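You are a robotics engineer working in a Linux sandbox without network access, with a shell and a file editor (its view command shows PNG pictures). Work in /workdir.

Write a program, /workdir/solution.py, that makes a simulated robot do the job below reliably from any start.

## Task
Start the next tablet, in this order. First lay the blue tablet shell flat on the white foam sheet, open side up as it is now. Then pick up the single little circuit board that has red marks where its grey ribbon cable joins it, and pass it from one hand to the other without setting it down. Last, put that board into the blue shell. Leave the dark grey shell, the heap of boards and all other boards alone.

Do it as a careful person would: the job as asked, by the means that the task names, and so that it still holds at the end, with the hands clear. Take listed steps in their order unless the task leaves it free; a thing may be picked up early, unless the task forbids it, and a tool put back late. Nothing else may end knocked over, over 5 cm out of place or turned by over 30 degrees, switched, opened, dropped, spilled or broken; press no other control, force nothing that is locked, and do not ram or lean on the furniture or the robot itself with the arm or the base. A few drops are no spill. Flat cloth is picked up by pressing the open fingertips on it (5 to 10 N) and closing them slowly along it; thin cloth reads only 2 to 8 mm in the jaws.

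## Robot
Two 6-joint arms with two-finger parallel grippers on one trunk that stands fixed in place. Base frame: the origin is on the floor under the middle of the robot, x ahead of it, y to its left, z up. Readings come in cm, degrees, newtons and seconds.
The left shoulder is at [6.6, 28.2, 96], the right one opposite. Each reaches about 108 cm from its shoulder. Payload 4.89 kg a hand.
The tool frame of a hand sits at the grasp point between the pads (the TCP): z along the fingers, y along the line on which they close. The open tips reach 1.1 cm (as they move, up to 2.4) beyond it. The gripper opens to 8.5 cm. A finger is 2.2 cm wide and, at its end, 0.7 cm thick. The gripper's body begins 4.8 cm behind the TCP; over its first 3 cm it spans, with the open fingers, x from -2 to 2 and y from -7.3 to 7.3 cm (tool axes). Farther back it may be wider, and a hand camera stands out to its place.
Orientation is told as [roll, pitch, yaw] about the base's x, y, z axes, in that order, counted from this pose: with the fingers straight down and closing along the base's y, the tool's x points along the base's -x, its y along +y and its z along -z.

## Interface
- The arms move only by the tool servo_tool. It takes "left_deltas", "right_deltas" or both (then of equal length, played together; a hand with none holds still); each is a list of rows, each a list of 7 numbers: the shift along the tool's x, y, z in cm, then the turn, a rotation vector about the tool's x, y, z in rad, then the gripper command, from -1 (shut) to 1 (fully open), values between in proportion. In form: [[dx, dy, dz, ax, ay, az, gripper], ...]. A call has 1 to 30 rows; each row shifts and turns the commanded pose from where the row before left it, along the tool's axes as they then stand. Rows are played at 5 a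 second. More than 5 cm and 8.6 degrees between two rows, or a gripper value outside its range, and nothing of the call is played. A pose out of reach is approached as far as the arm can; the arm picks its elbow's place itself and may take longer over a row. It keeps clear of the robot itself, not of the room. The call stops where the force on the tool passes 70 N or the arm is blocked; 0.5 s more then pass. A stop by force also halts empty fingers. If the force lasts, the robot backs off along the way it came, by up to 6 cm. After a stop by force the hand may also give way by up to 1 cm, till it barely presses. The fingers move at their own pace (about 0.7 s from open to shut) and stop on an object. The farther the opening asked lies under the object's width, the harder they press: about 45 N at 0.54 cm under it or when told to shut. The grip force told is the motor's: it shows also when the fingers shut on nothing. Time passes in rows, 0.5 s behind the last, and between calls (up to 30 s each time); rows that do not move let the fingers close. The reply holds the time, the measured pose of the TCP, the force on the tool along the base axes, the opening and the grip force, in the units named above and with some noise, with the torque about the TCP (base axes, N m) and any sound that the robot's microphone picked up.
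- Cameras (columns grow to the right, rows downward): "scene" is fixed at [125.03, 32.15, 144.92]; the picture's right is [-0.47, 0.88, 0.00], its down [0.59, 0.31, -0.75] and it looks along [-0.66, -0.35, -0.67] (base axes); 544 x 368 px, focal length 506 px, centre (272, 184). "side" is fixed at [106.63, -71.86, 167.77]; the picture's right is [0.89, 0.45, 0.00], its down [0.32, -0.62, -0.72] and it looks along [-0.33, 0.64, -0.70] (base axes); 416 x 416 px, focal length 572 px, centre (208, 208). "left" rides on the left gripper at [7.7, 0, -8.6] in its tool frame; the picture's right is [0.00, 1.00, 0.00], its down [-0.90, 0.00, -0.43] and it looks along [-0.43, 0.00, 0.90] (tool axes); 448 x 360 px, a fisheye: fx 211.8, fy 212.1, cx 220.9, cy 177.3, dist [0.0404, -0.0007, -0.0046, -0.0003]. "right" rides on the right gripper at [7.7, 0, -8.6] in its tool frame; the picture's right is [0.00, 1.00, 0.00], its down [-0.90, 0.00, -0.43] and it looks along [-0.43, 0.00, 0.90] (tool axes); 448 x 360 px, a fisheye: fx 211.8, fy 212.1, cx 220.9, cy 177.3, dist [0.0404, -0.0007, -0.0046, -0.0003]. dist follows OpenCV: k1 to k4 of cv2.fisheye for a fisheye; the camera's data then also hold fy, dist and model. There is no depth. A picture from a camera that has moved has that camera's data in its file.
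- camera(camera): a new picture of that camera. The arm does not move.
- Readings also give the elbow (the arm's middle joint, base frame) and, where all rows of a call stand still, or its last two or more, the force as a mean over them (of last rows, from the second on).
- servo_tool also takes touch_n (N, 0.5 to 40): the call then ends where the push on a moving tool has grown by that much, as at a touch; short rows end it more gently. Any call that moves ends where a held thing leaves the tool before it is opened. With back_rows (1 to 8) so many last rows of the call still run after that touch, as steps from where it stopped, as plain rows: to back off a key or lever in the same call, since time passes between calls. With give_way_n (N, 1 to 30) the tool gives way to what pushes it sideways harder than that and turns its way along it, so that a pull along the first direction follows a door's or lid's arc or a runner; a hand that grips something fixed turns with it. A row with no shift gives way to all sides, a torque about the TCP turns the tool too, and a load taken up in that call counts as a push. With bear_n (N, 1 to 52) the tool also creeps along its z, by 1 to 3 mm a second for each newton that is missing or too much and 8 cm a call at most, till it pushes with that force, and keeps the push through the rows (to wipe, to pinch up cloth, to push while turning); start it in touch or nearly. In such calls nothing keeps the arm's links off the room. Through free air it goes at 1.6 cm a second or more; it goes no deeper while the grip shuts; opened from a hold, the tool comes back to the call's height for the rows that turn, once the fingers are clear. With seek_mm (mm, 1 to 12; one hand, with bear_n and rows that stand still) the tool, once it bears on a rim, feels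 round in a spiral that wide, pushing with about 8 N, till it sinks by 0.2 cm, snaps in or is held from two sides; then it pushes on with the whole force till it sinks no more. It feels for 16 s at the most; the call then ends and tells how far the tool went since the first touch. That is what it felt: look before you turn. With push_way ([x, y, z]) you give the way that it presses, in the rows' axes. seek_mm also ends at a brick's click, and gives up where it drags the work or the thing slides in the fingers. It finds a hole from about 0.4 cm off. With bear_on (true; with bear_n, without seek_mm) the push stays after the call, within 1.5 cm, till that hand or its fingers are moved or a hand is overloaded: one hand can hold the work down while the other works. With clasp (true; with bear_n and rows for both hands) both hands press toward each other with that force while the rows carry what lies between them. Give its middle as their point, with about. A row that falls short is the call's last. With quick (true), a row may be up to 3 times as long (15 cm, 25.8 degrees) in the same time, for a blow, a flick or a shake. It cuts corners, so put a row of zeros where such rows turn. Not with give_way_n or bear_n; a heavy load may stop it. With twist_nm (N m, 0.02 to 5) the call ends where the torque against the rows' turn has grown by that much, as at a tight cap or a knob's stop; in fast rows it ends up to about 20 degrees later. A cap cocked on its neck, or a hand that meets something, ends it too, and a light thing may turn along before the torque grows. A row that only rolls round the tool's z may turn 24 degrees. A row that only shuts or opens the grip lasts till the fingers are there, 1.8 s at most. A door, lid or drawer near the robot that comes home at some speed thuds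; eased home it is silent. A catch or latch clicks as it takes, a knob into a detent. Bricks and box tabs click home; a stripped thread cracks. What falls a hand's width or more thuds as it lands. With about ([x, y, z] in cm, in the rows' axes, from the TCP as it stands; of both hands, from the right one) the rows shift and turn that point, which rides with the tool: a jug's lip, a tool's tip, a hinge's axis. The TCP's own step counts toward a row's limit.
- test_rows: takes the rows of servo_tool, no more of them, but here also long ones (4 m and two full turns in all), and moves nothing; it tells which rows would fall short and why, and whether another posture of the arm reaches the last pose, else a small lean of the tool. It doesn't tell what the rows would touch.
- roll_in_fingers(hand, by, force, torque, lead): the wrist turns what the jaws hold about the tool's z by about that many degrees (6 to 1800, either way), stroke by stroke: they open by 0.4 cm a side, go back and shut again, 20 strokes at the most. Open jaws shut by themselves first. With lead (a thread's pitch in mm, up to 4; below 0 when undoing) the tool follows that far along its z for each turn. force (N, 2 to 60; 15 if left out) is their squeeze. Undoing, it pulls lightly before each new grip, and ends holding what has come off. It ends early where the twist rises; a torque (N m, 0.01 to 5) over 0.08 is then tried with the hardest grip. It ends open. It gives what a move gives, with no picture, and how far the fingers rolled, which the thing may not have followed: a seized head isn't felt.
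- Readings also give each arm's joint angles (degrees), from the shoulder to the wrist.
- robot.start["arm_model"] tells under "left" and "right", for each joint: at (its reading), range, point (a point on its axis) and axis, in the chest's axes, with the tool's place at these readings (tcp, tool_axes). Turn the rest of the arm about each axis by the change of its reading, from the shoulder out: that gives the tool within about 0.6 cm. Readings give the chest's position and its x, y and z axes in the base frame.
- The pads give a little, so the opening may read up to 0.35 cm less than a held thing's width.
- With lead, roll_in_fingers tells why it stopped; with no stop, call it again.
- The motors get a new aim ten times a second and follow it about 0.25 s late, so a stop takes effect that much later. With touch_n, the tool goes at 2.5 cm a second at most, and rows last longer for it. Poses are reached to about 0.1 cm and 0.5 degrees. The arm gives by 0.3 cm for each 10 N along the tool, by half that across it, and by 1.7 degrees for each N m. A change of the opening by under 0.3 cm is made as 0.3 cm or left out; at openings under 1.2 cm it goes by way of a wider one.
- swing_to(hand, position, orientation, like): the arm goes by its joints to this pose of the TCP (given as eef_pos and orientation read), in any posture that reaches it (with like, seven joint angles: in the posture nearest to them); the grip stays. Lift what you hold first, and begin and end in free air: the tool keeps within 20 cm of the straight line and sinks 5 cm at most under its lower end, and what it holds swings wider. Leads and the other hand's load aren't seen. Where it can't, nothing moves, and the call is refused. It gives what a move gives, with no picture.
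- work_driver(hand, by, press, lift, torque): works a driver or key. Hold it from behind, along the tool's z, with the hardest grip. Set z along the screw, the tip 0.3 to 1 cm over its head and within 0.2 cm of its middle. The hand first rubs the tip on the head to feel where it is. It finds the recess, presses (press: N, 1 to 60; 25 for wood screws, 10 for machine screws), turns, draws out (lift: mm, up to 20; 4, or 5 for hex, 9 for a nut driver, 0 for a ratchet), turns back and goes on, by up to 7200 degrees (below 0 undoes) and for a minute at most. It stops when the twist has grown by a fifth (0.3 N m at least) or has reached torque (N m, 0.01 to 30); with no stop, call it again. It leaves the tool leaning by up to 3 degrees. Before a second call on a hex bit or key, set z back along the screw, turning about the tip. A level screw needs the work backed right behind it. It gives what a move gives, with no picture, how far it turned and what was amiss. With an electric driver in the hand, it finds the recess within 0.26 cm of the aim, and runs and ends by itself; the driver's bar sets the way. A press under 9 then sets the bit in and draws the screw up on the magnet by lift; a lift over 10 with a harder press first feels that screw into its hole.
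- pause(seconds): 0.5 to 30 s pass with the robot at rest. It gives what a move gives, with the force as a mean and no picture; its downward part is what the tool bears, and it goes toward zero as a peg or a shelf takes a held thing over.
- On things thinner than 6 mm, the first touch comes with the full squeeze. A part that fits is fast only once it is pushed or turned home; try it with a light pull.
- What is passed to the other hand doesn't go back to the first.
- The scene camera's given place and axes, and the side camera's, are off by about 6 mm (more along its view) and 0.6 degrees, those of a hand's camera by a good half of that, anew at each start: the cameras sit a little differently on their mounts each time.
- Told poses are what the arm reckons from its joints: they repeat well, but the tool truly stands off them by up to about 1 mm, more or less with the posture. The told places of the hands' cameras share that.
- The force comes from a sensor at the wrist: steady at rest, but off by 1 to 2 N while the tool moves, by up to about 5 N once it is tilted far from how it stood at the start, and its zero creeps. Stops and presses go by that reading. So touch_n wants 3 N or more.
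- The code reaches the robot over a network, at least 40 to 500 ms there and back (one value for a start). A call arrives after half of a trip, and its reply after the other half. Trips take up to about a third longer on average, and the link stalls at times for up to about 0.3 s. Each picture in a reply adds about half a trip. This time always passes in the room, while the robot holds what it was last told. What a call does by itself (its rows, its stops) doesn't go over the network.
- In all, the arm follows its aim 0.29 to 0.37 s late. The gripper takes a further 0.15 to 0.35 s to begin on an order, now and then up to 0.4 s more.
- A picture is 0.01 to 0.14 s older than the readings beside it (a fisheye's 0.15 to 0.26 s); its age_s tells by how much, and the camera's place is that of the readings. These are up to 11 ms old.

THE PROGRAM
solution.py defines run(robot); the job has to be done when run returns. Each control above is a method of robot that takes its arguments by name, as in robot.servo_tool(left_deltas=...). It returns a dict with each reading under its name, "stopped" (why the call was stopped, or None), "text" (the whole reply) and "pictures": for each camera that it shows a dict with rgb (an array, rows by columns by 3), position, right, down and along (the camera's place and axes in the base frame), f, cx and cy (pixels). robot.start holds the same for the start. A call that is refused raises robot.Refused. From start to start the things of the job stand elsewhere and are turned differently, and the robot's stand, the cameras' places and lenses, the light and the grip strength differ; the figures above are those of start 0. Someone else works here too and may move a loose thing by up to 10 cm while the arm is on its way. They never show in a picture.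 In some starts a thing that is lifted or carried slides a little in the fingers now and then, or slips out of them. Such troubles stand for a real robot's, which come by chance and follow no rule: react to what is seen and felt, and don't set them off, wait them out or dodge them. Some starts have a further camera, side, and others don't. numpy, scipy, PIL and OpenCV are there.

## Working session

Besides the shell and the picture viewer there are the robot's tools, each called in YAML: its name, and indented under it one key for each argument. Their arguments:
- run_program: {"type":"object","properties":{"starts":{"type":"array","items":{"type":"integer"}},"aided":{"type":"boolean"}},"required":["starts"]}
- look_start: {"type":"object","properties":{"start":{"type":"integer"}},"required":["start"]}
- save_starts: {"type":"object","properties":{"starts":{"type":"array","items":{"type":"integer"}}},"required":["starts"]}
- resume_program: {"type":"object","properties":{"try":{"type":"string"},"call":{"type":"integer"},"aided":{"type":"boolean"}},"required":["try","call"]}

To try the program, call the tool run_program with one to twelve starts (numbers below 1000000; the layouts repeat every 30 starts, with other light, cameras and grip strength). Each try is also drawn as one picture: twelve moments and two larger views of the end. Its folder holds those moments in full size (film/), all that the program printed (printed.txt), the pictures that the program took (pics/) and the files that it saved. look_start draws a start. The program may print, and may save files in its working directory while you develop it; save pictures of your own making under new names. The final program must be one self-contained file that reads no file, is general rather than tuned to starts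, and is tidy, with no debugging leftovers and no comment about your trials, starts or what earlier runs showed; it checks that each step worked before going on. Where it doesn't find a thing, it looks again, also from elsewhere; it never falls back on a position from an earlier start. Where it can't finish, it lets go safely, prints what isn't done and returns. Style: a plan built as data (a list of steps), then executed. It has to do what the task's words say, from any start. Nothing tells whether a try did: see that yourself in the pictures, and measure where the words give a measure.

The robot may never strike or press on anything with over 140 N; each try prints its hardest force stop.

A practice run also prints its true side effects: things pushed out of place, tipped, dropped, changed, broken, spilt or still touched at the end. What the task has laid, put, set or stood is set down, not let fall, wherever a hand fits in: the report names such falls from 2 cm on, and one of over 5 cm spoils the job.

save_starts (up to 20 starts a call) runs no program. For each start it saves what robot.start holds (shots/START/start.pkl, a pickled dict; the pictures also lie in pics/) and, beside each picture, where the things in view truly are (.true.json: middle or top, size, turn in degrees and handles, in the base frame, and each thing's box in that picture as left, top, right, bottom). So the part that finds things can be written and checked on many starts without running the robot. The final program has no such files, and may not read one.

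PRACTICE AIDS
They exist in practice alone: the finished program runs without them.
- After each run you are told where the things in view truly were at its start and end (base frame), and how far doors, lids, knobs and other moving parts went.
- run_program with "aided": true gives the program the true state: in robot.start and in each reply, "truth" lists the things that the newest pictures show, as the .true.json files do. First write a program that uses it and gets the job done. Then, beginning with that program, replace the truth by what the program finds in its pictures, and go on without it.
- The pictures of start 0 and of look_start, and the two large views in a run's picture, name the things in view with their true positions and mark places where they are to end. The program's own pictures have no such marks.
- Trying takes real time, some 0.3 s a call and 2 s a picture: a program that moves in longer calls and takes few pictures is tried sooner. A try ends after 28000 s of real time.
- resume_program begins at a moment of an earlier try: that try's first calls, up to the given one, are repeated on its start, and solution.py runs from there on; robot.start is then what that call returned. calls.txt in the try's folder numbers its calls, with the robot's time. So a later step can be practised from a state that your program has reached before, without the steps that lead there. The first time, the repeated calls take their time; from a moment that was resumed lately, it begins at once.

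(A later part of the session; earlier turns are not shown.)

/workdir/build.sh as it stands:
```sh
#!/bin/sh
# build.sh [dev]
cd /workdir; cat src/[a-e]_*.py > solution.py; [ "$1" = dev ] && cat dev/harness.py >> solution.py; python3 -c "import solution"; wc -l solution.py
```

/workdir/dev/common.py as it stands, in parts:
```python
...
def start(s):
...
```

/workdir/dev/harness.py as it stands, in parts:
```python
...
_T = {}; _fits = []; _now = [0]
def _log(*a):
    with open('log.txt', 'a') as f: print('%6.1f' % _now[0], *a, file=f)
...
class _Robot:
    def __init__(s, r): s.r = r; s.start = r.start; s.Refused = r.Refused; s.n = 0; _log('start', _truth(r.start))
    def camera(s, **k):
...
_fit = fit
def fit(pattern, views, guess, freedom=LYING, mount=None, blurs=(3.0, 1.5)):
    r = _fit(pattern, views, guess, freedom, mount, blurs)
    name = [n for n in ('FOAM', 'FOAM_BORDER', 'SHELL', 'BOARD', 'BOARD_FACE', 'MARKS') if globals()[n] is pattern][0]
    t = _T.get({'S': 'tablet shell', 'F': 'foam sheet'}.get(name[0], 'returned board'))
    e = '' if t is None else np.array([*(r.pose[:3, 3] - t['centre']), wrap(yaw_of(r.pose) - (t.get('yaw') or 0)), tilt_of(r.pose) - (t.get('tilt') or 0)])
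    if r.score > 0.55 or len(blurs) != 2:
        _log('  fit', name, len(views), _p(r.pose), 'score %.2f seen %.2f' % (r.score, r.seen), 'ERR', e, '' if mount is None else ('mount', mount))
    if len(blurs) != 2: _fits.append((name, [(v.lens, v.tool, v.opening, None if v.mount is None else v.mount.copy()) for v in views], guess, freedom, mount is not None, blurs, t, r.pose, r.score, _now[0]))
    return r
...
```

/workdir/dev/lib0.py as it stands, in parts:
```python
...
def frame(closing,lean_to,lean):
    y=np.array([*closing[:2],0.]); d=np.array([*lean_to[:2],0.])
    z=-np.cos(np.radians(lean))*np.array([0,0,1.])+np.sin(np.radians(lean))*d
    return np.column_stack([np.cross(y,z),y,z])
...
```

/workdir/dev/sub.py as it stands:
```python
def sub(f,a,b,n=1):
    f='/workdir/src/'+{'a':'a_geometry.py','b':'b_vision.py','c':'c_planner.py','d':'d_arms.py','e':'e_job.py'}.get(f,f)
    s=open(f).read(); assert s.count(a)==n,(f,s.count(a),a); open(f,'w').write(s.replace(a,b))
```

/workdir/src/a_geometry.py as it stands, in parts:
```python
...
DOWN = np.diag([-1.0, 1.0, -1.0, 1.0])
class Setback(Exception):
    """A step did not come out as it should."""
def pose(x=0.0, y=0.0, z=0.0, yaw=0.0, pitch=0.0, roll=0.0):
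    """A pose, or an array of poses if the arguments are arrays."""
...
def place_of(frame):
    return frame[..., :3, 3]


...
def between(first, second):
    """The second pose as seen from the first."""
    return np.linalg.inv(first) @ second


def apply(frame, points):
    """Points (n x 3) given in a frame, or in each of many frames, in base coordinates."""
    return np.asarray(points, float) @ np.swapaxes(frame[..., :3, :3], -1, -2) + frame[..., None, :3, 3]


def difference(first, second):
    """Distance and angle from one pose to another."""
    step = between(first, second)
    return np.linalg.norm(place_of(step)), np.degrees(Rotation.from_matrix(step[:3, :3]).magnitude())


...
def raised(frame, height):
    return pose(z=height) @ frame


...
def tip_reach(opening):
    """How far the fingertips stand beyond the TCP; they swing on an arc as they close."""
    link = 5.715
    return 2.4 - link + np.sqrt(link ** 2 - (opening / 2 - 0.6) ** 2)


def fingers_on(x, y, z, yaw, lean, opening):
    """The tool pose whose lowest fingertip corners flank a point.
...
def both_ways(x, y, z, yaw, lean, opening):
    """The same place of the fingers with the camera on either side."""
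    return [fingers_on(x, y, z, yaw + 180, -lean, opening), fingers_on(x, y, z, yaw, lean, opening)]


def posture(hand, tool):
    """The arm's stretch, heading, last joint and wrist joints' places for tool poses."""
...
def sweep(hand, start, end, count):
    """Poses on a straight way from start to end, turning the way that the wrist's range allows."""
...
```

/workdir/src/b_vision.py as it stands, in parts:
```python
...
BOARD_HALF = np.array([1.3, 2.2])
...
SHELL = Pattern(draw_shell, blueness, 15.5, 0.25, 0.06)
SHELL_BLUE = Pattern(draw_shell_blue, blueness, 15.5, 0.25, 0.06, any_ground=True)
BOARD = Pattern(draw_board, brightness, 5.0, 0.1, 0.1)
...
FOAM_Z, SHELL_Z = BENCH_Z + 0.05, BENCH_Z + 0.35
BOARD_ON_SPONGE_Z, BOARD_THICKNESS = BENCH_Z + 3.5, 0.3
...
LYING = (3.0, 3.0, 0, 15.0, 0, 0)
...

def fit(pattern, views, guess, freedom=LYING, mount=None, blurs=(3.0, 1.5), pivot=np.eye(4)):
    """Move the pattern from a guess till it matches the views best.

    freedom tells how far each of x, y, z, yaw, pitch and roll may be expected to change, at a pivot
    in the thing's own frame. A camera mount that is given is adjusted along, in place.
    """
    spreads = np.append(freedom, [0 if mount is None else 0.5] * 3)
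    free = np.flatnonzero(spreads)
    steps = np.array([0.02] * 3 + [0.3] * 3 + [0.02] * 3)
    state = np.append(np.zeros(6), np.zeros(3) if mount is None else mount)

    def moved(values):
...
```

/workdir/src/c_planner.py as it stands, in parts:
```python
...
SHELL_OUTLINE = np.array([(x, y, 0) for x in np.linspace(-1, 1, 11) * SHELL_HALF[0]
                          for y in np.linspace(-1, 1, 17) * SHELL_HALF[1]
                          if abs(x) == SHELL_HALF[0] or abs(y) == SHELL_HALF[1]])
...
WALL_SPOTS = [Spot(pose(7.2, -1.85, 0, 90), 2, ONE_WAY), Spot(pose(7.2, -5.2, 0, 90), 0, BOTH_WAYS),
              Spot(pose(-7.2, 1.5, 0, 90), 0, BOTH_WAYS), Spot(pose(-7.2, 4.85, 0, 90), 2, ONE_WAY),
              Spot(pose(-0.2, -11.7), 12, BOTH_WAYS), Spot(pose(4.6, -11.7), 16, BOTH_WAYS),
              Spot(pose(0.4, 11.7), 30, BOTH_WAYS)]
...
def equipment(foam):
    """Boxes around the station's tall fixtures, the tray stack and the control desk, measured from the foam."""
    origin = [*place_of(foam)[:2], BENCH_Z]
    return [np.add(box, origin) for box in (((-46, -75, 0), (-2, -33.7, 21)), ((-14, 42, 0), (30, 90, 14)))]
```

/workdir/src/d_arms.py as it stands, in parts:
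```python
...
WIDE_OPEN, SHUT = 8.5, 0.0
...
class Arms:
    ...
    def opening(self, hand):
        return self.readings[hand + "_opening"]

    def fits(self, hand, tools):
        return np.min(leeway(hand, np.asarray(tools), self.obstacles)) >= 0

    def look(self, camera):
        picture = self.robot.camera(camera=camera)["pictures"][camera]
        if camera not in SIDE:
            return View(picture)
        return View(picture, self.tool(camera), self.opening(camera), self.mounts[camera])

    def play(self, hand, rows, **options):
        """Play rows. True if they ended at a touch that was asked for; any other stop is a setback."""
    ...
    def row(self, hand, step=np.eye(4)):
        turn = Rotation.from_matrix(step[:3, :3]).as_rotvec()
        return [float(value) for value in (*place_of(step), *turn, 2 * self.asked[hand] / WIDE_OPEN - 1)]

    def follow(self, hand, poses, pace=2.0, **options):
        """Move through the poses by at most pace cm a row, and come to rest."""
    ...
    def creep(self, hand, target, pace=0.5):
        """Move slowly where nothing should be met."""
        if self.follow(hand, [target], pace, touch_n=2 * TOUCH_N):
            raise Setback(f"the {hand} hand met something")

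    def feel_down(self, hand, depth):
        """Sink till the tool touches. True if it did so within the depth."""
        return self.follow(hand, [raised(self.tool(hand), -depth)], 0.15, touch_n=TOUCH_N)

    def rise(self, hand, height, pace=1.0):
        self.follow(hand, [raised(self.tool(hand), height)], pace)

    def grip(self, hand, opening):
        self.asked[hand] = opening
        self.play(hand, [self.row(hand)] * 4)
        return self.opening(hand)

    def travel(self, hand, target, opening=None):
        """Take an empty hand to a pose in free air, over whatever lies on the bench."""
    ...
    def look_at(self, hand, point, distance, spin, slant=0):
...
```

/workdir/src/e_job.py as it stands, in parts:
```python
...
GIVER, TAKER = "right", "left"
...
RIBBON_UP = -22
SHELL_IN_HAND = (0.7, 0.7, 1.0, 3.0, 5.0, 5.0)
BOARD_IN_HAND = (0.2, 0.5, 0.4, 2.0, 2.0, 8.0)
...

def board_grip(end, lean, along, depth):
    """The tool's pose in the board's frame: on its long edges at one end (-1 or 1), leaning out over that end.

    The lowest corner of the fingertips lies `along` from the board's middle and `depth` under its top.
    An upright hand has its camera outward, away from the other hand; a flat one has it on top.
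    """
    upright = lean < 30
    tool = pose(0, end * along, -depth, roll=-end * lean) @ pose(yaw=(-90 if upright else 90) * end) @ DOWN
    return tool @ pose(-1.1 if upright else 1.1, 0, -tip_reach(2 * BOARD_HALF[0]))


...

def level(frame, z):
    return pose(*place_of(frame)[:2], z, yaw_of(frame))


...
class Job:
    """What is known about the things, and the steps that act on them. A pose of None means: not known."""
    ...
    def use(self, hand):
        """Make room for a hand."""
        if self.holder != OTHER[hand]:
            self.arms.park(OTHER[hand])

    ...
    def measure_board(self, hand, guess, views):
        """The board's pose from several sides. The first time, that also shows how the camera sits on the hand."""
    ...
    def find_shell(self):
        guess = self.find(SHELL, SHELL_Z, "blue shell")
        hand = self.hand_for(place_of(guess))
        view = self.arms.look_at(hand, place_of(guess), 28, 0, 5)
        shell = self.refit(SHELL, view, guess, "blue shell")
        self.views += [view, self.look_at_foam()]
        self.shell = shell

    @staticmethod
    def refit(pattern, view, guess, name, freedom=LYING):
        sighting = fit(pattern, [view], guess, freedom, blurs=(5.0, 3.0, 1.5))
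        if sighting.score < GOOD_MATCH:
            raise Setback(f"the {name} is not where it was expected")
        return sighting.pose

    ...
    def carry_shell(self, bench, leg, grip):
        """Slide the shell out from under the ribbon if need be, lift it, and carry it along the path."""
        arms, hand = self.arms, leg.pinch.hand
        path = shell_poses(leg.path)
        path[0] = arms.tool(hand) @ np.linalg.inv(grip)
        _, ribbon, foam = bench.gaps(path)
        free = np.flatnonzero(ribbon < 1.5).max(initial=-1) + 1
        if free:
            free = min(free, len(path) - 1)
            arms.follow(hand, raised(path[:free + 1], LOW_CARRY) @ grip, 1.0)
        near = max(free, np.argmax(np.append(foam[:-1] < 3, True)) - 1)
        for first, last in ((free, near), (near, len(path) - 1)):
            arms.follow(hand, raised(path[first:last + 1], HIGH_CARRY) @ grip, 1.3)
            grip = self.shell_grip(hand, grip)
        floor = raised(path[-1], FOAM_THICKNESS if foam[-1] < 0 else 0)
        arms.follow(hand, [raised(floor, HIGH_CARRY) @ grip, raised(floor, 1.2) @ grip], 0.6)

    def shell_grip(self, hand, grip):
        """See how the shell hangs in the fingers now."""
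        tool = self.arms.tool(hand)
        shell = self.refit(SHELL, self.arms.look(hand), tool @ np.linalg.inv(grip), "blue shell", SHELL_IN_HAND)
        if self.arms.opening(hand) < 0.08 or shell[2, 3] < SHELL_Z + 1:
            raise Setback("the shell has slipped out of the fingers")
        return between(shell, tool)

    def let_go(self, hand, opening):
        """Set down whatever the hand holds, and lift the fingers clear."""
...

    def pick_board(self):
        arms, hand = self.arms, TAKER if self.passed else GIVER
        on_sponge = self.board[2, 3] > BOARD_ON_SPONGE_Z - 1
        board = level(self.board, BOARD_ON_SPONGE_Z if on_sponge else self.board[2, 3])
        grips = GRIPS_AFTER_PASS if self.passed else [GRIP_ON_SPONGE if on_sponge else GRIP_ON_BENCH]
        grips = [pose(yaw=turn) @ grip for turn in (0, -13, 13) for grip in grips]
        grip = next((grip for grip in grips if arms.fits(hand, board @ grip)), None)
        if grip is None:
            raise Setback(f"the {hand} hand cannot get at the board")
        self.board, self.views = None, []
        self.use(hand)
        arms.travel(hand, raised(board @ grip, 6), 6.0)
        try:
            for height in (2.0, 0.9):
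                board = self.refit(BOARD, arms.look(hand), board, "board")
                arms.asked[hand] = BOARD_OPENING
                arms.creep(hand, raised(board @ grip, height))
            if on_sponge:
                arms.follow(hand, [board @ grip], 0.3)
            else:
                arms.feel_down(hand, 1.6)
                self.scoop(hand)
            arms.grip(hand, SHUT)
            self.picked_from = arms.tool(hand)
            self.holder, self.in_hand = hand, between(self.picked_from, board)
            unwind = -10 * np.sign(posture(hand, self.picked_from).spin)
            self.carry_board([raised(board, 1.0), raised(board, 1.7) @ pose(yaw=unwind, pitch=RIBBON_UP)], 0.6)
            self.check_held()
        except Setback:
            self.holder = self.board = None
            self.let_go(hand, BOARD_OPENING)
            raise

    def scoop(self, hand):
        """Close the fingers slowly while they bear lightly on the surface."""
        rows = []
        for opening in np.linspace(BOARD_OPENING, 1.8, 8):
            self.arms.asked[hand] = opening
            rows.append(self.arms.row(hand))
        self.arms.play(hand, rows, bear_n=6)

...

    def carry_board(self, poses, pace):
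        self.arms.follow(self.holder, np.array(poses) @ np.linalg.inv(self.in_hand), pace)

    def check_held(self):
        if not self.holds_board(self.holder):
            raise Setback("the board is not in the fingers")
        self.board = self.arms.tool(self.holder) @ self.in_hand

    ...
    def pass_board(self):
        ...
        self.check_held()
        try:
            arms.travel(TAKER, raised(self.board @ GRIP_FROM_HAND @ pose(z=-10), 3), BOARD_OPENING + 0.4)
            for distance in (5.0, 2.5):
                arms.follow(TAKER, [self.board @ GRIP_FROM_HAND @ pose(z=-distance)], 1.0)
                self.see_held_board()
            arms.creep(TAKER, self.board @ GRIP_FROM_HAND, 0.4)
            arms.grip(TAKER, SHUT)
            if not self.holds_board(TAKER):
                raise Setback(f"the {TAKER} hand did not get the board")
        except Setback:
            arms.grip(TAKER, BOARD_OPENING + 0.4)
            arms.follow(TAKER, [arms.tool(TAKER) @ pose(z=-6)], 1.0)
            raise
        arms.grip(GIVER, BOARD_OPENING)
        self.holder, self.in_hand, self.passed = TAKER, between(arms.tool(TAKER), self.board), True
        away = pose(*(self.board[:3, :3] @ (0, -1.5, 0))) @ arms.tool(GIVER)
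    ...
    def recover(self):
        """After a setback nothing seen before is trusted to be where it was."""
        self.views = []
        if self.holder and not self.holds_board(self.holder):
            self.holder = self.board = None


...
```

```bash
cd /workdir && cp -r src dev/src_bak1 && cat > dev/e.py <<'EOF'
exec(open('/workdir/dev/sub.py').read())
s=open('/workdir/src/e_job.py').read()
a=s.index('def board_grip('); b=s.index('def level(')
s=s[:a].rstrip('\n')+'''

# Tool poses in the board's frame. For the pass, the hands take its long edges at opposite ends.
GRIP_ON_SPONGE = fingers_on(0, -1.95, -0.75, 90, 0, 2.6)
GRIP_FROM_HAND = fingers_on(0, 0.95, -1.0, 90, -68, 2.6)
# On a hard surface only the corners of leaning fingers get low enough to bite.
GRIPS_ON_GROUND = [tool for lean in (15, 25, 35, 45)
                   for y, yaw, width in ((0, 0, 4.4), (-1.9, 90, 2.6), (1.9, -90, 2.6), (0, 180, 4.4))
                   for tool in both_ways(0, y, -BOARD_THICKNESS, yaw, lean, width)]


def width_in(grip):
    """The board's width between fingers that hold it with this grip."""
    return 2 * BOARD_HALF[np.argmax(np.abs(grip[:2, 1]))]


'''+s[b:]
open('/workdir/src/e_job.py','w').write(s)
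sub('e','SHELL_IN_HAND = (0.7, 0.7, 1.0, 3.0, 5.0, 5.0)','SHELL_IN_HAND = (0.5, 0.1, 0.3, 1.0, 6.0, 8.0)')
sub('e','self.refit(SHELL,','self.refit(SHELL_BLUE,',5)
sub('e','''    def refit(pattern, view, guess, name, freedom=LYING):
        sighting = fit(pattern, [view], guess, freedom, blurs=(5.0, 3.0, 1.5))''','''    def refit(pattern, view, guess, name, **options):
        sighting = fit(pattern, [view], guess, blurs=(5.0, 3.0, 1.5), **options)''')
sub('e','grip = self.shell_grip(hand, grip)','grip = self.shell_grip(leg.pinch, grip)')
sub('e','''    def shell_grip(self, hand, grip):
        """See how the shell hangs in the fingers now."""
        tool = self.arms.tool(hand)
        shell = self.refit(SHELL_BLUE, self.arms.look(hand), tool @ np.linalg.inv(grip), "blue shell", SHELL_IN_HAND)
        if self.arms.opening(hand) < 0.08 or shell[2, 3] < SHELL_Z + 1:
            raise Setback("the shell has slipped out of the fingers")
        return between(shell, tool)
''','''    def shell_grip(self, pinch, grip):
        """See how the shell hangs in the fingers now."""
        if self.arms.opening(pinch.hand) < 0.08:
            raise Setback("the shell has slipped out of the fingers")
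        tool = self.arms.tool(pinch.hand)
        shell = self.refit(SHELL_BLUE, self.arms.look(pinch.hand), tool @ np.linalg.inv(grip), "blue shell",
                           freedom=SHELL_IN_HAND, pivot=WALL_SPOTS[pinch.spot].pose)
        if apply(shell, SHELL_OUTLINE)[:, 2].min() < SHELL_Z + 0.7:
            raise Setback("the shell sags in the fingers")
        return between(shell, tool)
''')
sub('/workdir/dev/harness.py','''def fit(pattern, views, guess, freedom=LYING, mount=None, blurs=(3.0, 1.5)):
    r = _fit(pattern, views, guess, freedom, mount, blurs)
    name = [n for n in ('FOAM', 'FOAM_BORDER', 'SHELL', 'BOARD', 'BOARD_FACE', 'MARKS') if globals()[n] is pattern][0]
    t = _T.get({'S': 'tablet shell', 'F': 'foam sheet'}.get(name[0], 'returned board'))''','''def fit(pattern, views, guess, freedom=LYING, mount=None, blurs=(3.0, 1.5), pivot=np.eye(4)):
    r = _fit(pattern, views, guess, freedom, mount, blurs, pivot)
    name = [n for n, v in globals().items() if v is pattern][0]
    t = _T.get({'SH': 'tablet shell', 'FO': 'foam sheet', 'SP': 'sponge'}.get(name[:2], 'returned board'))''')
sub('/workdir/dev/harness.py','s.start = r.start; s.Refused',"s.start = dict(r.start); s.start['pictures'] = r.start.get('pictures') or {'scene': 0}; s.Refused")
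EOF
python3 dev/e.py; python3 - <<'EOF'
exec(open('/workdir/dev/common.py').read())
def board_grip(end, lean, along, depth):
    upright = lean < 30
    tool = pose(0, end * along, -depth, roll=-end * lean) @ pose(yaw=(-90 if upright else 90) * end) @ DOWN
    return tool @ pose(-1.1 if upright else 1.1, 0, -tip_reach(2 * BOARD_HALF[0]))
print(difference(board_grip(-1,0,3.05,.75),GRIP_ON_SPONGE),difference(board_grip(1,68,.95,1),GRIP_FROM_HAND),difference(board_grip(-1,15,1.9,.3),GRIPS_ON_GROUND[3]))
EOF
python3 dev/t_plan.py | sed "s/'//g"; grep -n "pick up the board" -B3 runs/013_start10/log.txt | cut -c1-120
```

```text
(np.float64(3.3009303617866923e-16), np.float64(0.0)) (np.float64(4.90426242375686e-16), np.float64(1.5618847663582974e-14)) (np.float64(1.6829576869352788e-16), np.float64(3.912693697348415e-15))
0 edge -12.5 [right spot2 lean12 n37 eff3 clut3.2 lowfoam3.0] 2.1
1 edge -12.5 [left spot2 lean0 n8 eff1 clut4.1 lowfoam99.0, right spot1 lean12 n19 eff1 clut5.0 lowfoam99.0] 3.9
2 edge -12.0 [right spot3 lean0 n24 eff1 clut5.7 lowfoam99.0] 2.0
3 edge -11.5 [right spot1 lean12 n34 eff11 clut3.0 lowfoam1.9] 2.0
4 edge -13.0 [right spot2 lean0 n33 eff3 clut2.7 lowfoam7.5] 2.1
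5 edge -12.5 [right spot3 lean12 n27 eff1 clut4.1 lowfoam99.0] 1.9
6 edge -14.0 [right spot1 lean12 n20 eff1 clut5.2 lowfoam99.0] 2.1
7 edge -12.5 [right spot6 lean0 n20 eff40 clut-1.4 lowfoam4.6] 2.0
8 edge -13.0 [right spot3 lean0 n20 eff1 clut5.1 lowfoam99.0] 2.1
9 edge -12.0 [right spot0 lean0 n37 eff3 clut3.1 lowfoam8.5] 2.2
10 edge -12.5 [right spot1 lean0 n25 eff1 clut4.1 lowfoam99.0] 2.0
11 edge -12.0 [right spot1 lean0 n36 eff3 clut2.7 lowfoam3.0] 2.2
12 edge -12.5 [right spot2 lean12 n36 eff38 clut-1.3 lowfoam6.8] 2.1
13 edge -12.5 [right spot1 lean12 n28 eff23 clut3.6 lowfoam1.1] 2.3
14 edge -12.5 [right spot0 lean0 n37 eff4 clut2.1 lowfoam6.6] 2.1
15 edge -12.5 [right spot2 lean24 n24 eff1 clut4.6 lowfoam99.0] 2.0
16 edge -12.0 [right spot2 lean0 n31 eff3 clut3.9 lowfoam3.6] 2.1
17 edge -12.5 [right spot1 lean0 n22 eff1 clut3.1 lowfoam99.0] 2.0
18 edge -11.5 [right spot3 lean0 n29 eff10 clut3.6 lowfoam2.0] 2.1
19 edge -12.5 [right spot3 lean0 n17 eff1 clut4.7 lowfoam99.0] 1.9
20 edge -11.5 [right spot3 lean12 n30 eff32 clut1.6 lowfoam0.6] 2.3
21 edge -12.5 [right spot3 lean0 n33 eff18 clut3.1 lowfoam1.5] 2.5
22 edge -13.5 [right spot2 lean0 n36 eff10 clut3.0 lowfoam2.0] 2.4
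23 edge -13.0 [right spot2 lean0 n34 eff3 clut3.1 lowfoam5.2] 2.1
24 edge -12.0 [right spot2 lean12 n35 eff3 clut3.2 lowfoam7.2] 2.2
25 edge -12.0 [right spot2 lean0 n20 eff1 clut5.8 lowfoam99.0] 2.2
26 edge -12.5 [right spot1 lean12 n38 eff3 clut3.1 lowfoam3.2] 2.2
27 edge -12.0 [right spot2 lean12 n33 eff3 clut3.6 lowfoam3.9] 2.1
28 edge -12.5 [right spot3 lean0 n27 eff1 clut2.9 lowfoam99.0] 1.8
29 edge -13.0 [right spot2 lean12 n34 eff6 clut1.8 lowfoam5.6] 2.3
78- 111.7 #51 cam right 
79- 111.7   fit FOAM_BORDER 1 [97.11 -8.3  76.05  0.15  0.    0.  ] score 0.95 seen 1.00 ERR [ 0.01 -0.    0.05  0.15  0
80- 111.7   fit SHELL 1 [ 97.22  -8.06  76.63 -90.04   0.     0.  ] score 0.89 seen 1.00 ERR [ 0.12  0.04  0.13 -0.04  0
81: 111.7 ===  pick up the boardTraceback (most recent call last):
  File "/workdir/dev/e.py", line 46, in <module>
    sub('/workdir/dev/harness.py','''def fit(pattern, views, guess, freedom=LYING, mount=None, blurs=(3.0, 1.5)):
    ~~~^^^^^^^^^^^^^^^^^^^^^^^^^^^^^^^^^^^^^^^^^^^^^^^^^^^^^^^^^^^^^^^^^^^^^^^^^^^^^^^^^^^^^^^^^^^^^^^^^^^^^^^^^^
        r = _fit(pattern, views, guess, freedom, mount, blurs)
        ^^^^^^^^^^^^^^^^^^^^^^^^^^^^^^^^^^^^^^^^^^^^^^^^^^^^^^
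    ...<3 lines>...
        name = [n for n, v in globals().items() if v is pattern][0]
        ^^^^^^^^^^^^^^^^^^^^^^^^^^^^^^^^^^^^^^^^^^^^^^^^^^^^^^^^^^^
        t = _T.get({'SH': 'tablet shell', 'FO': 'foam sheet', 'SP': 'sponge'}.get(name[:2], 'returned board'))''')
        ^^^^^^^^^^^^^^^^^^^^^^^^^^^^^^^^^^^^^^^^^^^^^^^^^^^^^^^^^^^^^^^^^^^^^^^^^^^^^^^^^^^^^^^^^^^^^^^^^^^^^^^^^^
  File "<string>", line 3, in sub
FileNotFoundError: [Errno 2] No such file or directory: '/workdir/src//workdir/dev/harness.py'
```

```bash
cd /workdir && cat > dev/sub.py <<'EOF'
def _f(f): return {'a':'/workdir/src/a_geometry.py','b':'/workdir/src/b_vision.py','c':'/workdir/src/c_planner.py','d':'/workdir/src/d_arms.py','e':'/workdir/src/e_job.py','h':'/workdir/dev/harness.py'}.get(f,f)
def sub(f,a,b,n=1):
    f=_f(f); s=open(f).read(); assert s.count(a)==n,(f,s.count(a),a); open(f,'w').write(s.replace(a,b))
def span(f,a,b,new):
    "replace from the start of a up to (not including) b"
    f=_f(f); s=open(f).read(); i=s.index(a); j=s.index(b,i) if b else len(s); open(f,'w').write(s[:i]+new+s[j:])
EOF
cat > dev/e.py <<'EOF'
exec(open('/workdir/dev/sub.py').read())
sub('h','''def fit(pattern, views, guess, freedom=LYING, mount=None, blurs=(3.0, 1.5)):
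    r = _fit(pattern, views, guess, freedom, mount, blurs)
    name = [n for n in ('FOAM', 'FOAM_BORDER', 'SHELL', 'BOARD', 'BOARD_FACE', 'MARKS') if globals()[n] is pattern][0]
    t = _T.get({'S': 'tablet shell', 'F': 'foam sheet'}.get(name[0], 'returned board'))''','''def fit(pattern, views, guess, freedom=LYING, mount=None, blurs=(3.0, 1.5), pivot=np.eye(4)):
    r = _fit(pattern, views, guess, freedom, mount, blurs, pivot)
    name = [n for n, v in globals().items() if v is pattern][0]
    t = _T.get({'SH': 'tablet shell', 'FO': 'foam sheet', 'SP': 'sponge'}.get(name[:2], 'returned board'))''')
sub('h','s.start = r.start; s.Refused',"s.start = dict(r.start); s.start['pictures'] = r.start.get('pictures') or {'scene': 0}; s.Refused")

span('e','    def pick_board(self):','    def carry_board(','''    def pick_board(self):
        board = level(self.board, BOARD_ON_SPONGE_Z)
        self.grasp_board(GIVER, board, GRIP_ON_SPONGE)

    def grasp_board(self, hand, board, grip):
        """Take the board and lift it with its ribbon raised, so that it snags nothing."""
        arms, wide = self.arms, width_in(grip) + 1.4
        self.board, self.views = None, []
        self.use(hand)
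        arms.travel(hand, raised(board @ grip, 6), wide + 2)
        try:
            for height in (2.0, 0.9):
                board = self.refit(BOARD, arms.look(hand), board, "board")
                arms.asked[hand] = wide
                arms.creep(hand, raised(board @ grip, height))
            if grip is GRIP_ON_SPONGE:
                arms.follow(hand, [board @ grip], 0.3)
            else:
                arms.feel_down(hand, 1.6)
                self.scoop(hand, width_in(grip))
            arms.grip(hand, SHUT)
            self.picked_from = arms.tool(hand)
            self.holder, self.in_hand = hand, between(self.picked_from, board)
            unwind = -10 * np.sign(posture(hand, self.picked_from).spin)
            self.carry_board([raised(board, 1.0), raised(board, 1.7) @ pose(yaw=unwind, pitch=RIBBON_UP)], 0.6)
            self.check_held()
        except Setback:
            self.holder = self.board = None
            self.let_go(hand, wide)
            raise

    def scoop(self, hand, width):
        """Close the fingers slowly while they bear lightly on the surface."""
        rows = []
        for opening in np.linspace(width + 1.4, width - 0.8, 8):
            self.arms.asked[hand] = opening
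            rows.append(self.arms.row(hand))
        self.arms.play(hand, rows, bear_n=6)

    def holds_board(self, hand, grip):
        return self.arms.asked[hand] == SHUT and abs(self.arms.opening(hand) - width_in(grip)) < 0.45

''')
sub('e','if not self.holds_board(self.holder):','if not self.holds_board(self.holder, np.linalg.inv(self.in_hand)):')
sub('e','if self.holder and not self.holds_board(self.holder):','if self.holder and not self.holds_board(self.holder, np.linalg.inv(self.in_hand)):')
sub('e','self.holds_board(TAKER)','self.holds_board(TAKER, GRIP_FROM_HAND)')
EOF
python3 dev/e.py
cat > dev/x1.py <<'EOF'
def _tp(n, z=None):
    t = _T[n]; return pose(*t['centre'][:2], z or t['centre'][2], t.get('yaw') or 0)
def _run(robot):
    job = Job(robot); arms = job.arms
    arms.look('right'); arms.look('scene')
    job.foam = _tp('foam sheet'); job.shell = _tp('tablet shell'); arms.obstacles = equipment(job.foam)
    b = _tp('returned board', 79.5); job.board = job.measure_board('right', b, [arms.look_at('right', place_of(b), 19, 0, 10)])
    job.pick_board()
    home = pose(job.shell[0, 3] - 7.5, job.shell[1, 3] - 0.5, 76.68, 5)
    def lay(hand, w):
        g = np.linalg.inv(job.in_hand)
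        arms.follow(hand, sweep(hand, arms.tool(hand), raised(home, 3.5) @ pose(pitch=RIBBON_UP) @ g, 6), 1.5)
        job.carry_board([raised(home, 1.5) @ pose(pitch=RIBBON_UP + 4), raised(home, 0.8)], 0.6)
        job.holder = None; job.let_go(hand, w + 1.4)
    lay('right', 2.6)
    scoop = Job.scoop
    for tech in ('bear', 'touch', 'rise'):
        Job.scoop = {'bear': scoop, 'touch': lambda s, h, w: None, 'rise': lambda s, h, w: s.arms.rise(h, 0.12)}[tech]
        for k in (0, 2, 8, 10, 16):
            grip = GRIPS_ON_GROUND[k]; arms.look('right'); board = _tp('returned board', 76.68)
            if not arms.fits('right', board @ grip): _log('RES', tech, k, 'unfit'); continue
            try:
                job.grasp_board('right', board, grip)
                z = _T['returned board']; o = arms.opening('right')
                job.carry_board([raised(job.board, 1.5) @ pose(x=-3), raised(job.board, 1.5)], 1.3); job.check_held()
                _log('RES', tech, k, 'ok', o, arms.opening('right'), z['tilt'], _T['returned board']['tilt'], _T['returned board']['centre'] - place_of(job.board))
                lay('right', width_in(grip))
            except Setback as e:
                _log('RES', tech, k, 'FAIL', str(e)[:70]); job.holder = None
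EOF
./build.sh dev; cat dev/x1.py >> solution.py; sed -n 49,53p runs/013_start10/calls.txt | cut -c1-100
```

```text
1189 solution.py
49 108.1 s servo_tool
50 111.7 s servo_tool
51 111.7 s camera
52 115.7 s servo_tool
53 115.8 s camera
```

resume_program:
  try: "013_start10"
  call: 50
  aided: true

```text
start 10: the program ran to its end; ended at 181 s after 52 calls; force stops 0; side effects: none; picture: runs/014_start10/film.png
truly, at the start (base frame, cm): tablet shell middle [79.2, 16.1, 76.4], turned -82.0 degrees; foam sheet middle [97.1, -8.3, 76.0], its own corners [[81.8, 1.4, 76.1], [83.9, -17.3, 76.1], [112.4, -18.0, 75.8], [110.3, 0.8, 75.8]], 100% lying open; returned board middle [72.0, -11.0, 79.4], turned 90.0 degrees; earth cord middle [70.8, -19.7, 76.2]; sponge middle [72.0, -11.0, 77.6]; strap snap middle [80.2, -18.2, 77.0], turned 134.0 degrees; ribbon cable middle [72.0, -6.4, 79.2], turned to 2.0 degrees (shut 0.0, open 120.0); wrist strap middle [82.8, -20.9, 77.1], its own corners [[80.4, -18.7, 76.1], [80.7, -18.4, 76.1], [80.7, -18.4, 78.2], [80.5, -18.7, 78.2]], 17% lying open; steel bracket middle [74.9, -47.4, 96.6], turned -115.0 degrees; ribbon cable middle [80.4, -33.8, 77.5], turned to -8.6 degrees (shut 0.0, open 120.0); ribbon cable middle [78.6, -35.8, 76.1], turned to -0.9 degrees (shut 0.0, open 120.0); ribbon cable middle [77.4, -37.6, 76.7], turned to -0.7 degrees (shut 0.0, open 120.0); ribbon cable middle [81.9, -33.9, 76.2], turned to 0.5 degrees (shut 0.0, open 120.0); ribbon cable middle [83.5, -34.3, 77.2], turned to -3.5 degrees (shut 0.0, open 120.0); ribbon cable middle [79.1, -37.9, 76.8], turned to -3.1 degrees (shut 0.0, open 120.0); ribbon cable middle [83.4, -35.0, 77.4], turned to -2.5 degrees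 (shut 0.0, open 120.0)
truly, at the end (base frame, cm): tablet shell middle [97.9, -7.5, 76.6], turned -87.0 degrees; foam sheet middle [97.7, -8.4, 76.1], its own corners [[82.6, 1.0, 77.7], [84.8, -17.2, 77.3], [113.0, -18.1, 75.8], [110.9, 0.7, 75.8]], 100% lying open; returned board middle [91.1, -9.1, 76.6], turned 20.0 degrees; ribbon cable middle [95.5, -7.6, 76.4], turned to 0.6 degrees (shut 0.0, open 120.0); ribbon cable middle [101.6, -5.3, 76.3], turned to -0.6 degrees (shut 0.0, open 120.0); strap snap middle [80.2, -18.2, 77.0], turned 134.0 degrees; wrist strap middle [82.8, -20.9, 77.1], its own corners [[80.4, -18.7, 76.1], [80.7, -18.4, 76.1], [80.7, -18.4, 78.2], [80.5, -18.7, 78.2]], 17% lying open; sponge middle [72.0, -11.0, 77.6]; charging board middle [91.9, -28.3, 76.1], turned -128.0 degrees; charging board middle [87.8, -29.3, 76.2], turned -145.0 degrees; charging board middle [90.7, -30.4, 76.5], turned -138.0 degrees; charging board middle [92.3, -30.6, 77.3], turned -142.0 degrees; charging board middle [87.8, -30.8, 76.9], turned -141.0 degrees; earth cord middle [70.8, -19.7, 76.2]; charging board middle [86.8, -31.2, 77.7], turned -137.0 degrees; charging board middle [85.1, -30.6, 76.3], turned -135.0 degrees
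truly, parts that move: ribbon cable turns from 0 (shut) to 120 (open) degrees: 2 at the start, 2 to 2.2 on the way, 2.2 at the end; ribbon cable turns from 0 (shut) to 120 (open) degrees: -8.6 at the start, -8.6 to -8.6 on the way, -8.6 at the end; ribbon cable turns from 0 (shut) to 120 (open) degrees: -0.9 at the start, -0.9 to -0.9 on the way, -0.9 at the end; ribbon cable turns from 0 (shut) to 120 (open) degrees: -0.7 at the start, -0.7 to -0.7 on the way, -0.7 at the end; ribbon cable turns from 0 (shut) to 120 (open) degrees: 0.5 at the start, 0.5 to 0.5 on the way, 0.5 at the end; ribbon cable turns from 0 (shut) to 120 (open) degrees: -3.5 at the start, -3.5 to -3.5 on the way, -3.5 at the end; ribbon cable turns from 0 (shut) to 120 (open) degrees: -3.1 at the start, -3.1 to -3.1 on the way, -3.1 at the end; ribbon cable turns from 0 (shut) to 120 (open) degrees: -2.5 at the start, -2.5 to -2.5 on the way, -2.5 at the end
```

```bash
cd /workdir && cat > dev/lg <<'EOF'
#!/bin/sh
# lg RUN : compact log
grep -v " cam " /workdir/runs/$1/log.txt | sed -E "s/stopped in row ([0-9]+) \((left|right) hand\): the /STOP\1 /; s/force on the to/touch/; s/ +/ /g; s/\{'touch_n': ([0-9]+)\}/t\1/; s/, None//g; s/,//g; s/ F \[[-0-9.]+ [-0-9.]+ ([-0-9.]+)\]/ F\1/" | cut -c1-${2:-190}
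EOF
chmod +x dev/lg; dev/lg 014_start10 | tail -48
```

```text
 0.0 start shell([97.1 -8.1 76.5] -90.0 0 [76.2 76.9]) foam([97.1 -8.3 76.0]) board([72.0 -11.0 79.4] 90.0 0 [79.2 79.5]) strap([82.8 -20.9 77.1]) sponge([72.0 -11.0 77.6])
 114.7 #3 right 10 [75.97 -9.24 89.6] [0.2 0.0 25.3] F-0.2 o 8.52 
 118.1 #5 right 13 [69.98 -3.58 87.97] [0.0 0.2 105.2] F-0.2 o 8.52 
 121.8 #7 right 14 [70.81 -11.6 85.33] [0.2 -0.1 25.0] F0.7 o 8.52 
 123.1 #9 right 2 [70.84 -11.58 86.92] [0.2 -0.1 25.1] F-0.3 o 8.52 
 126.4 #10 right 13 [76.5 -17.28 87.95] [-0.1 0.2 -54.8] F-0.2 o 8.52 
 126.4 fit BOARD 4 [ 71.94 -11.03 79.5 90.44 0. 0. ] score 0.95 seen 1.00 ERR [-0.06 -0.03 0.1 0.44 0. ] ('mount' array([ 0.11 0.13 -0.8 ]))
 133.6 #12 right 30 [74.07 -11.53 87.09] [0.2 0.5 159.2] F-0.2 o 6.03 
 135.1 #13 right 4 [73.79 -10.96 87.0] [0.3 0.4 -179.5] F0.0 o 6.03 
 135.1 fit BOARD 1 [ 71.92 -11.09 79.5 89.4 0. 0. ] score 0.89 seen 1.00 ERR [-0.08 -0.09 0.1 -0.6 0. ] 
 137.9 #15 right 9 t8 [73.9 -11.15 83.1] [-0.2 -0.2 179.4] F0.1 o 4.05 
 137.9 fit BOARD 1 [ 71.89 -11.11 79.5 90.05 0. 0. ] score 0.91 seen 0.83 ERR [-0.11 -0.11 0.1 0.05 0. ] 
 139.7 #17 right 4 t8 [73.9 -11.15 82.02] [0.3 -0.2 179.9] F0.2 o 4.05 
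 141.4 #18 right 5 [73.89 -11.12 81.26] [-0.3 0.3 179.9] F3.8 o 4.05 board([72.0 -11.0 79.3] 90.0 1 [79.1 79.5])
 143.7 #19 right 4 [73.89 -11.07 81.28] [-0.1 0.5 -179.9] F4.4 o 2.52 board([72.1 -11.1 79.3] 90.0 3 [79.0 79.5]) sponge([72.1 -11.0 77.6])
 146.5 #20 right 10 [73.71 -12.13 82.68] [-22.1 0.1 170.2] F-0.4 o 2.52 board([72.0 -11.1 80.8] 80.0 22 [80.1 81.6]) sponge([72.0 -11.0 77.6])
 149.8 #21 right 13 [89.16 -10.6 81.83] [-22.4 0.6 94.5] F-0.4 o 2.52 board([89.7 -8.8 80.0] 4.0 22 [79.2 80.7])
 152.6 #22 right 10 [89.79 -10.69 79.32] [0.1 0.3 94.9] F0.5 o 2.52 board([89.6 -8.9 77.3] 4.0 3 [77.0 77.6])
 154.1 #23 right 17 t4 [89.8 -10.68 79.16] [0.1 0.3 94.9] F1.3 o 2.52 STOP5 touch board([89.6 -8.9 77.2] 4.0 3 [76.9 77.4])
 155.2 #24 right 2 [89.81 -10.67 79.29] [0.0 0.3 94.9] F-0.1 o 2.52 board([89.6 -8.9 77.3] 4.0 3 [77.0 77.5])
 157.4 #25 right 4 [89.81 -10.68 79.29] [0.0 0.3 94.9] F0.2 o 3.99 board([89.6 -8.9 76.7] 5.0 8 [76.3 77.0])
 158.9 #26 right 4 [89.81 -10.68 82.22] [0.0 0.3 94.9] F-0.7 o 3.99 
 160.6 #28 right 4 [89.81 -10.68 87.01] [0.0 0.3 94.9] F-0.6 o 3.99 
 164.6 #29 right 16 [90.11 -8.83 84.75] [0.0 14.8 -175.0] F0.3 o 7.8 
 164.6 fit BOARD 1 [89.44 -9.03 76.68 4.94 0. 0. ] score 0.84 seen 1.00 ERR [-0.16 -0.13 -0.02 -0.06 -8. ] 
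 167.3 #31 right 9 t8 [89.9 -9.04 80.75] [0.1 15.3 -175.0] F0.2 o 5.79 
 167.3 fit BOARD 1 [89.37 -9.09 76.68 5.38 0. 0. ] score 0.67 seen 1.00 ERR [-0.23 -0.19 -0.02 0.38 -8. ] 
 169.2 #33 right 4 t8 [89.89 -9.04 79.65] [0.0 14.8 -174.5] F0.2 o 5.79 
 171.9 #34 right 12 t4 [89.86 -9.02 78.61] [0.0 14.7 -174.5] F0.2 o 5.79 STOP11 force on the t shell([97.5 -7.8 76.5] -89.0 0 [76.1 77.0]) foam([97.4 -8.4 76.1]) board([90.4 -8.8 76.6] 13.0 
 174.9 #35 right 8 {'bear_n': 6} [89.95 -9.0 78.83] [0.0 15.0 -174.5] F6.9 o 4.35 shell([97.6 -7.8 76.5] -89.0 0 [76.2 76.9]) board([90.5 -8.8 76.4] 13.0 0 [76.3 76.6])
 176.6 #36 right 4 [89.94 -8.97 79.13] [0.1 15.1 -174.6] F16.3 o 2.31 shell([97.9 -7.9 76.5] -88.0 0 [76.1 76.9]) foam([97.6 -8.4 76.1]) board([91.1 -9.5 76.4] 19.0 1 [76.3 76.6])
 177.3 #37 right 10 [89.89 -9.06 79.23] [-0.1 15.0 -174.6] F0.5 o 0.0 STOP2 held thing left shell([97.8 -7.5 76.5] -87.0 0 [76.2 76.9]) foam([97.7 -8.4 76.1]) board([91.1 -9.1 76.6] 20.0 6 [
 178.9 #38 right 4 [89.85 -9.02 82.21] [-0.1 15.0 -174.6] F-0.5 o 0.0 shell([97.9 -7.5 76.6] -87.0 1 [76.0 77.1]) board([91.1 -9.1 76.6] 20.0 1 [76.4 76.7])
 178.9 RES bear 0 FAIL the right arm stopped: STOP2 held thing l
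 178.9 RES bear 2 unfit
 178.9 RES bear 8 unfit
 178.9 RES bear 10 unfit
 178.9 RES bear 16 unfit
 178.9 RES touch 0 unfit
 178.9 RES touch 2 unfit
 178.9 RES touch 8 unfit
 178.9 RES touch 10 unfit
 178.9 RES touch 16 unfit
 178.9 RES rise 0 unfit
 178.9 RES rise 2 unfit
 178.9 RES rise 8 unfit
 178.9 RES rise 10 unfit
 178.9 RES rise 16 unfit
```

```bash
cd /workdir && cat dev/e7.py | head -70; ls runs | head -12 | tr '\n' ' '; for r in runs/009* runs/010*; do echo $r; cut -c1-210 $r/log.txt | grep -iE "try|res|held|lift" | head -24; done
```

```text
def run(robot):
    b=Bot(robot)
    t=board(b); c=np.array([*t['centre'][:2],79.3]); B=bframe(t['yaw'])
    gA=grip(-1,0,3.05,0.45)
    b.move('right',[66,c[1],95],rot('z',90)@R0)
    bmove(b,'right',gA,c,B,back=3,open_=3.6)
    bmove(b,'right',gA,c,B,step=0.4,hold=1)
    b.move('right',open_=0,hold=3)
    bmove(b,'right',gA,c+[0,0,1.5],B,step=0.5)
    bmove(b,'right',gA,c+[0,0,2],bframe(90,22))
    H=np.array([74,-4,81.])
    bmove(b,'right',gA,H,bframe(90,22))
    bmove(b,'right',gA,H-[0,0,2.5],bframe(90,18))
    bmove(b,'right',gA,H-[0,0,3.5],B)
    bmove(b,'right',gA,H-[0,0,6],B,step=0.15,touch_n=3)
    b.move('right',open_=3.6,hold=3); p=b.pose('right')[0]
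    b.move('right',p+[0,0,5]); b.pic('right')
    for short,press,lean,slow in ((0,0,0,0),(0,6,0,0),(0,6,0,1),(1,0,0,0),(1,6,0,1),(0,15,0,1),(0,6,15,1),(1,6,15,1),(1,6,30,1)):
        t=board(b,'== repick %s'%((short,press,lean,slow),)); c=np.array(t['centre']); c[2]=76.1; B=bframe(t['yaw'])
        g=grip(-1,lean,3.05 if lean==0 else 1.9,0)
        if short: g=grip(-1,lean,1.1 if lean==0 else 0.4,0); g=(rot('z',-90)@g[0],rot('z',-90)@g[1])
        w=4.4 if short else 2.6; o=w+0.7
        bmove(b,'right',g,c,B,back=5,open_=o)
        bmove(b,'right',g,c+[0,0,0.8],B)
        bmove(b,'right',g,c-[0,0,0.8],B,step=0.15,touch_n=4); p=b.pose('right')[0]; board(b,'down')
        if press:
            gs=[(w+0.7-0.15*i)/4.25-1 for i in ([0,0,0,1,2,3,4,5,6,7,8,8,8] if slow else [0,0,0,9,9,9,9])]
            b.last=robot.servo_tool(right_deltas=[[0]*6+[x] for x in gs],bear_n=press); b.grip['right']=gs[-1]
        else: b.move('right',open_=w-0.6,hold=3)
        board(b,'shut')
        b.move('right',p+[0,0,1.5],step=0.5,hold=2); board(b,'up')
        b.move('right',p+[0,0,0.15],step=0.5); b.move('right',open_=o,hold=3); b.move('right',p+[0,0,5])
003_start0 004_start0 005_start2 006_start2 007_start0 008_start0 009_start4 010_start1 011_start0 012_start1 012_start2 012_start3 runs/009_start4
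mv right t 69.1 aim [ 87.6  -17.59  80.07] at [87.67, -17.58, 79.91] [-0.2, -0.2, 117.1] F [-0.1, 0.0, -0.8] T [-0.01, -0.02, -0.02] o 0.0 21.8 stop stopped in row 4 (right hand): the held thing left the tool; 
runs/010_start1
mv right t 17.7 aim [75.95 -4.68 82.68] at [75.96, -4.67, 82.66] [-22.0, -0.3, 179.8] F [-0.1, -0.3, 0.0] T [0.06, -0.07, 0.02] o 1.32 1.2 stop stopped in row 5 (right hand): the held thing left the tool; the c
mv right t 53.1 aim [77.08 -7.39 79.8 ] at [76.99, -7.42, 79.42] [0.0, 0.1, 178.0] F [0.4, -0.6, -0.8] T [0.08, 0.05, -0.01] o 1.8 0.1 stop stopped in row 3 (right hand): the held thing left the tool; the comma
```

```bash
cd /workdir && grep -E "^(==|shut|up|down)" runs/010_start1/log.txt | cut -c1-130; grep -n "pick up the board" -B2 runs/013_start16/log.txt | cut -c1-80; sed -n 49,53p runs/013_start16/calls.txt
```

```text
79- 110.7   fit FOAM_BORDER 1 [91.94 -3.35 76.05 -0.49  0.    0.  ] score 0.94 s
80- 110.7   fit SHELL 1 [91.89 -2.99 76.63 90.18  0.    0.  ] score 0.91 seen 1.
81: 110.7 ===  pick up the board
49 107.2 s servo_tool
50 110.7 s servo_tool
51 110.8 s camera
52 114.8 s servo_tool
53 114.9 s camera
```

```bash
cd /workdir && cat > dev/x1.py <<'EOF'
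def _tp(n, z=None):
    t = _T[n]; return pose(*t['centre'][:2], z or t['centre'][2], t.get('yaw') or 0)
def _run(robot):
    job = Job(robot); arms = job.arms; H = 'right'
    arms.look('right'); arms.look('scene')
    job.foam = _tp('foam sheet'); job.shell = _tp('tablet shell'); arms.obstacles = equipment(job.foam)
    job.grasp_board = job.grasp_board
    b = _tp('returned board', 79.5); arms.travel(H, raised(b @ GRIP_ON_SPONGE, 6), 4.0); arms.follow(H, [b @ GRIP_ON_SPONGE], 1); arms.grip(H, 0)
    job.holder, job.in_hand = H, between(arms.tool(H), b); job.carry_board([raised(b, 1.7) @ pose(pitch=RIBBON_UP)], 1)
    home = pose(job.shell[0, 3] - 4.5, job.shell[1, 3] - 0.5, 76.68, 0)
    def lay(w):
        g = np.linalg.inv(job.in_hand)
        arms.follow(H, sweep(H, arms.tool(H), raised(home, 2.5) @ pose(pitch=RIBBON_UP + 4) @ g, 6), 1.5)
        job.carry_board([raised(home, 0.8)], 0.8)
        job.holder = None; arms.feel_down(H, 1.5); arms.grip(H, w + 1.4); arms.rise(H, 3)
    lay(2.6)
    for k, bear, under in VAR:
        grip = GRIPS_ON_GROUND[k]; w = width_in(grip); arms.look(H); board = _tp('returned board', 76.68)
        if not arms.fits(H, board @ grip): _log('RES', k, 'unfit'); continue
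        try:
            arms.asked[H] = w + 1.0
            arms.follow(H, sweep(H, arms.tool(H), raised(board @ grip, 3.5), 8), 3); arms.follow(H, [raised(board @ grip, 0.6)], 1)
            arms.feel_down(H, 1.6); z0 = arms.tool(H)[2, 3]
            rows = []
            for o in [*np.linspace(w + 1.0, w - under, 6), w - under, w - under]:
                arms.asked[H] = o; rows.append(arms.row(H))
            arms.play(H, rows, **({'bear_n': bear} if bear else {})); z1 = arms.tool(H)[2, 3]; o1 = arms.opening(H); f1 = arms.readings['right_wrist_force'][2]
            job.holder, job.in_hand = H, between(arms.tool(H), board)
            job.carry_board([raised(board, 1.0), raised(board, 2.5) @ pose(pitch=RIBBON_UP), raised(board, 2.5) @ pose(x=-4, pitch=RIBBON_UP)], 1.0)
            arms.play(H, [arms.row(H)] * 15); arms.look(H)
            t = _T['returned board']; ok = t['centre'][2] > 78
            _log('RES', k, bear, under, 'ok' if ok else 'LOST', 'z0 %.2f z1 %.2f F %.1f o %.2f -> %.2f' % (z0, z1, f1, o1, arms.opening(H)), arms.readings['right_gripper_force'], t['tilt'], t['centre'] - place_of(arms.tool(H) @ job.in_hand))
            if ok: lay(w)
        except Setback as e:
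            _log('RES', k, bear, under, 'FAIL', 'z0 %.2f z1 %.2f F %.1f o %.2f' % (z0, z1, f1, o1), str(e)[23:70]); job.holder = None; arms.rise(H, 3)
VAR = [(k, bear, under) for k in (17, 9, 1, 11, 3) for bear, under in ((6, 0.25), (0, 0.25), (6, 0.7), (0, 0.7))]
EOF
./build.sh dev; cat dev/x1.py >> solution.py
```

```text
1189 solution.py
```

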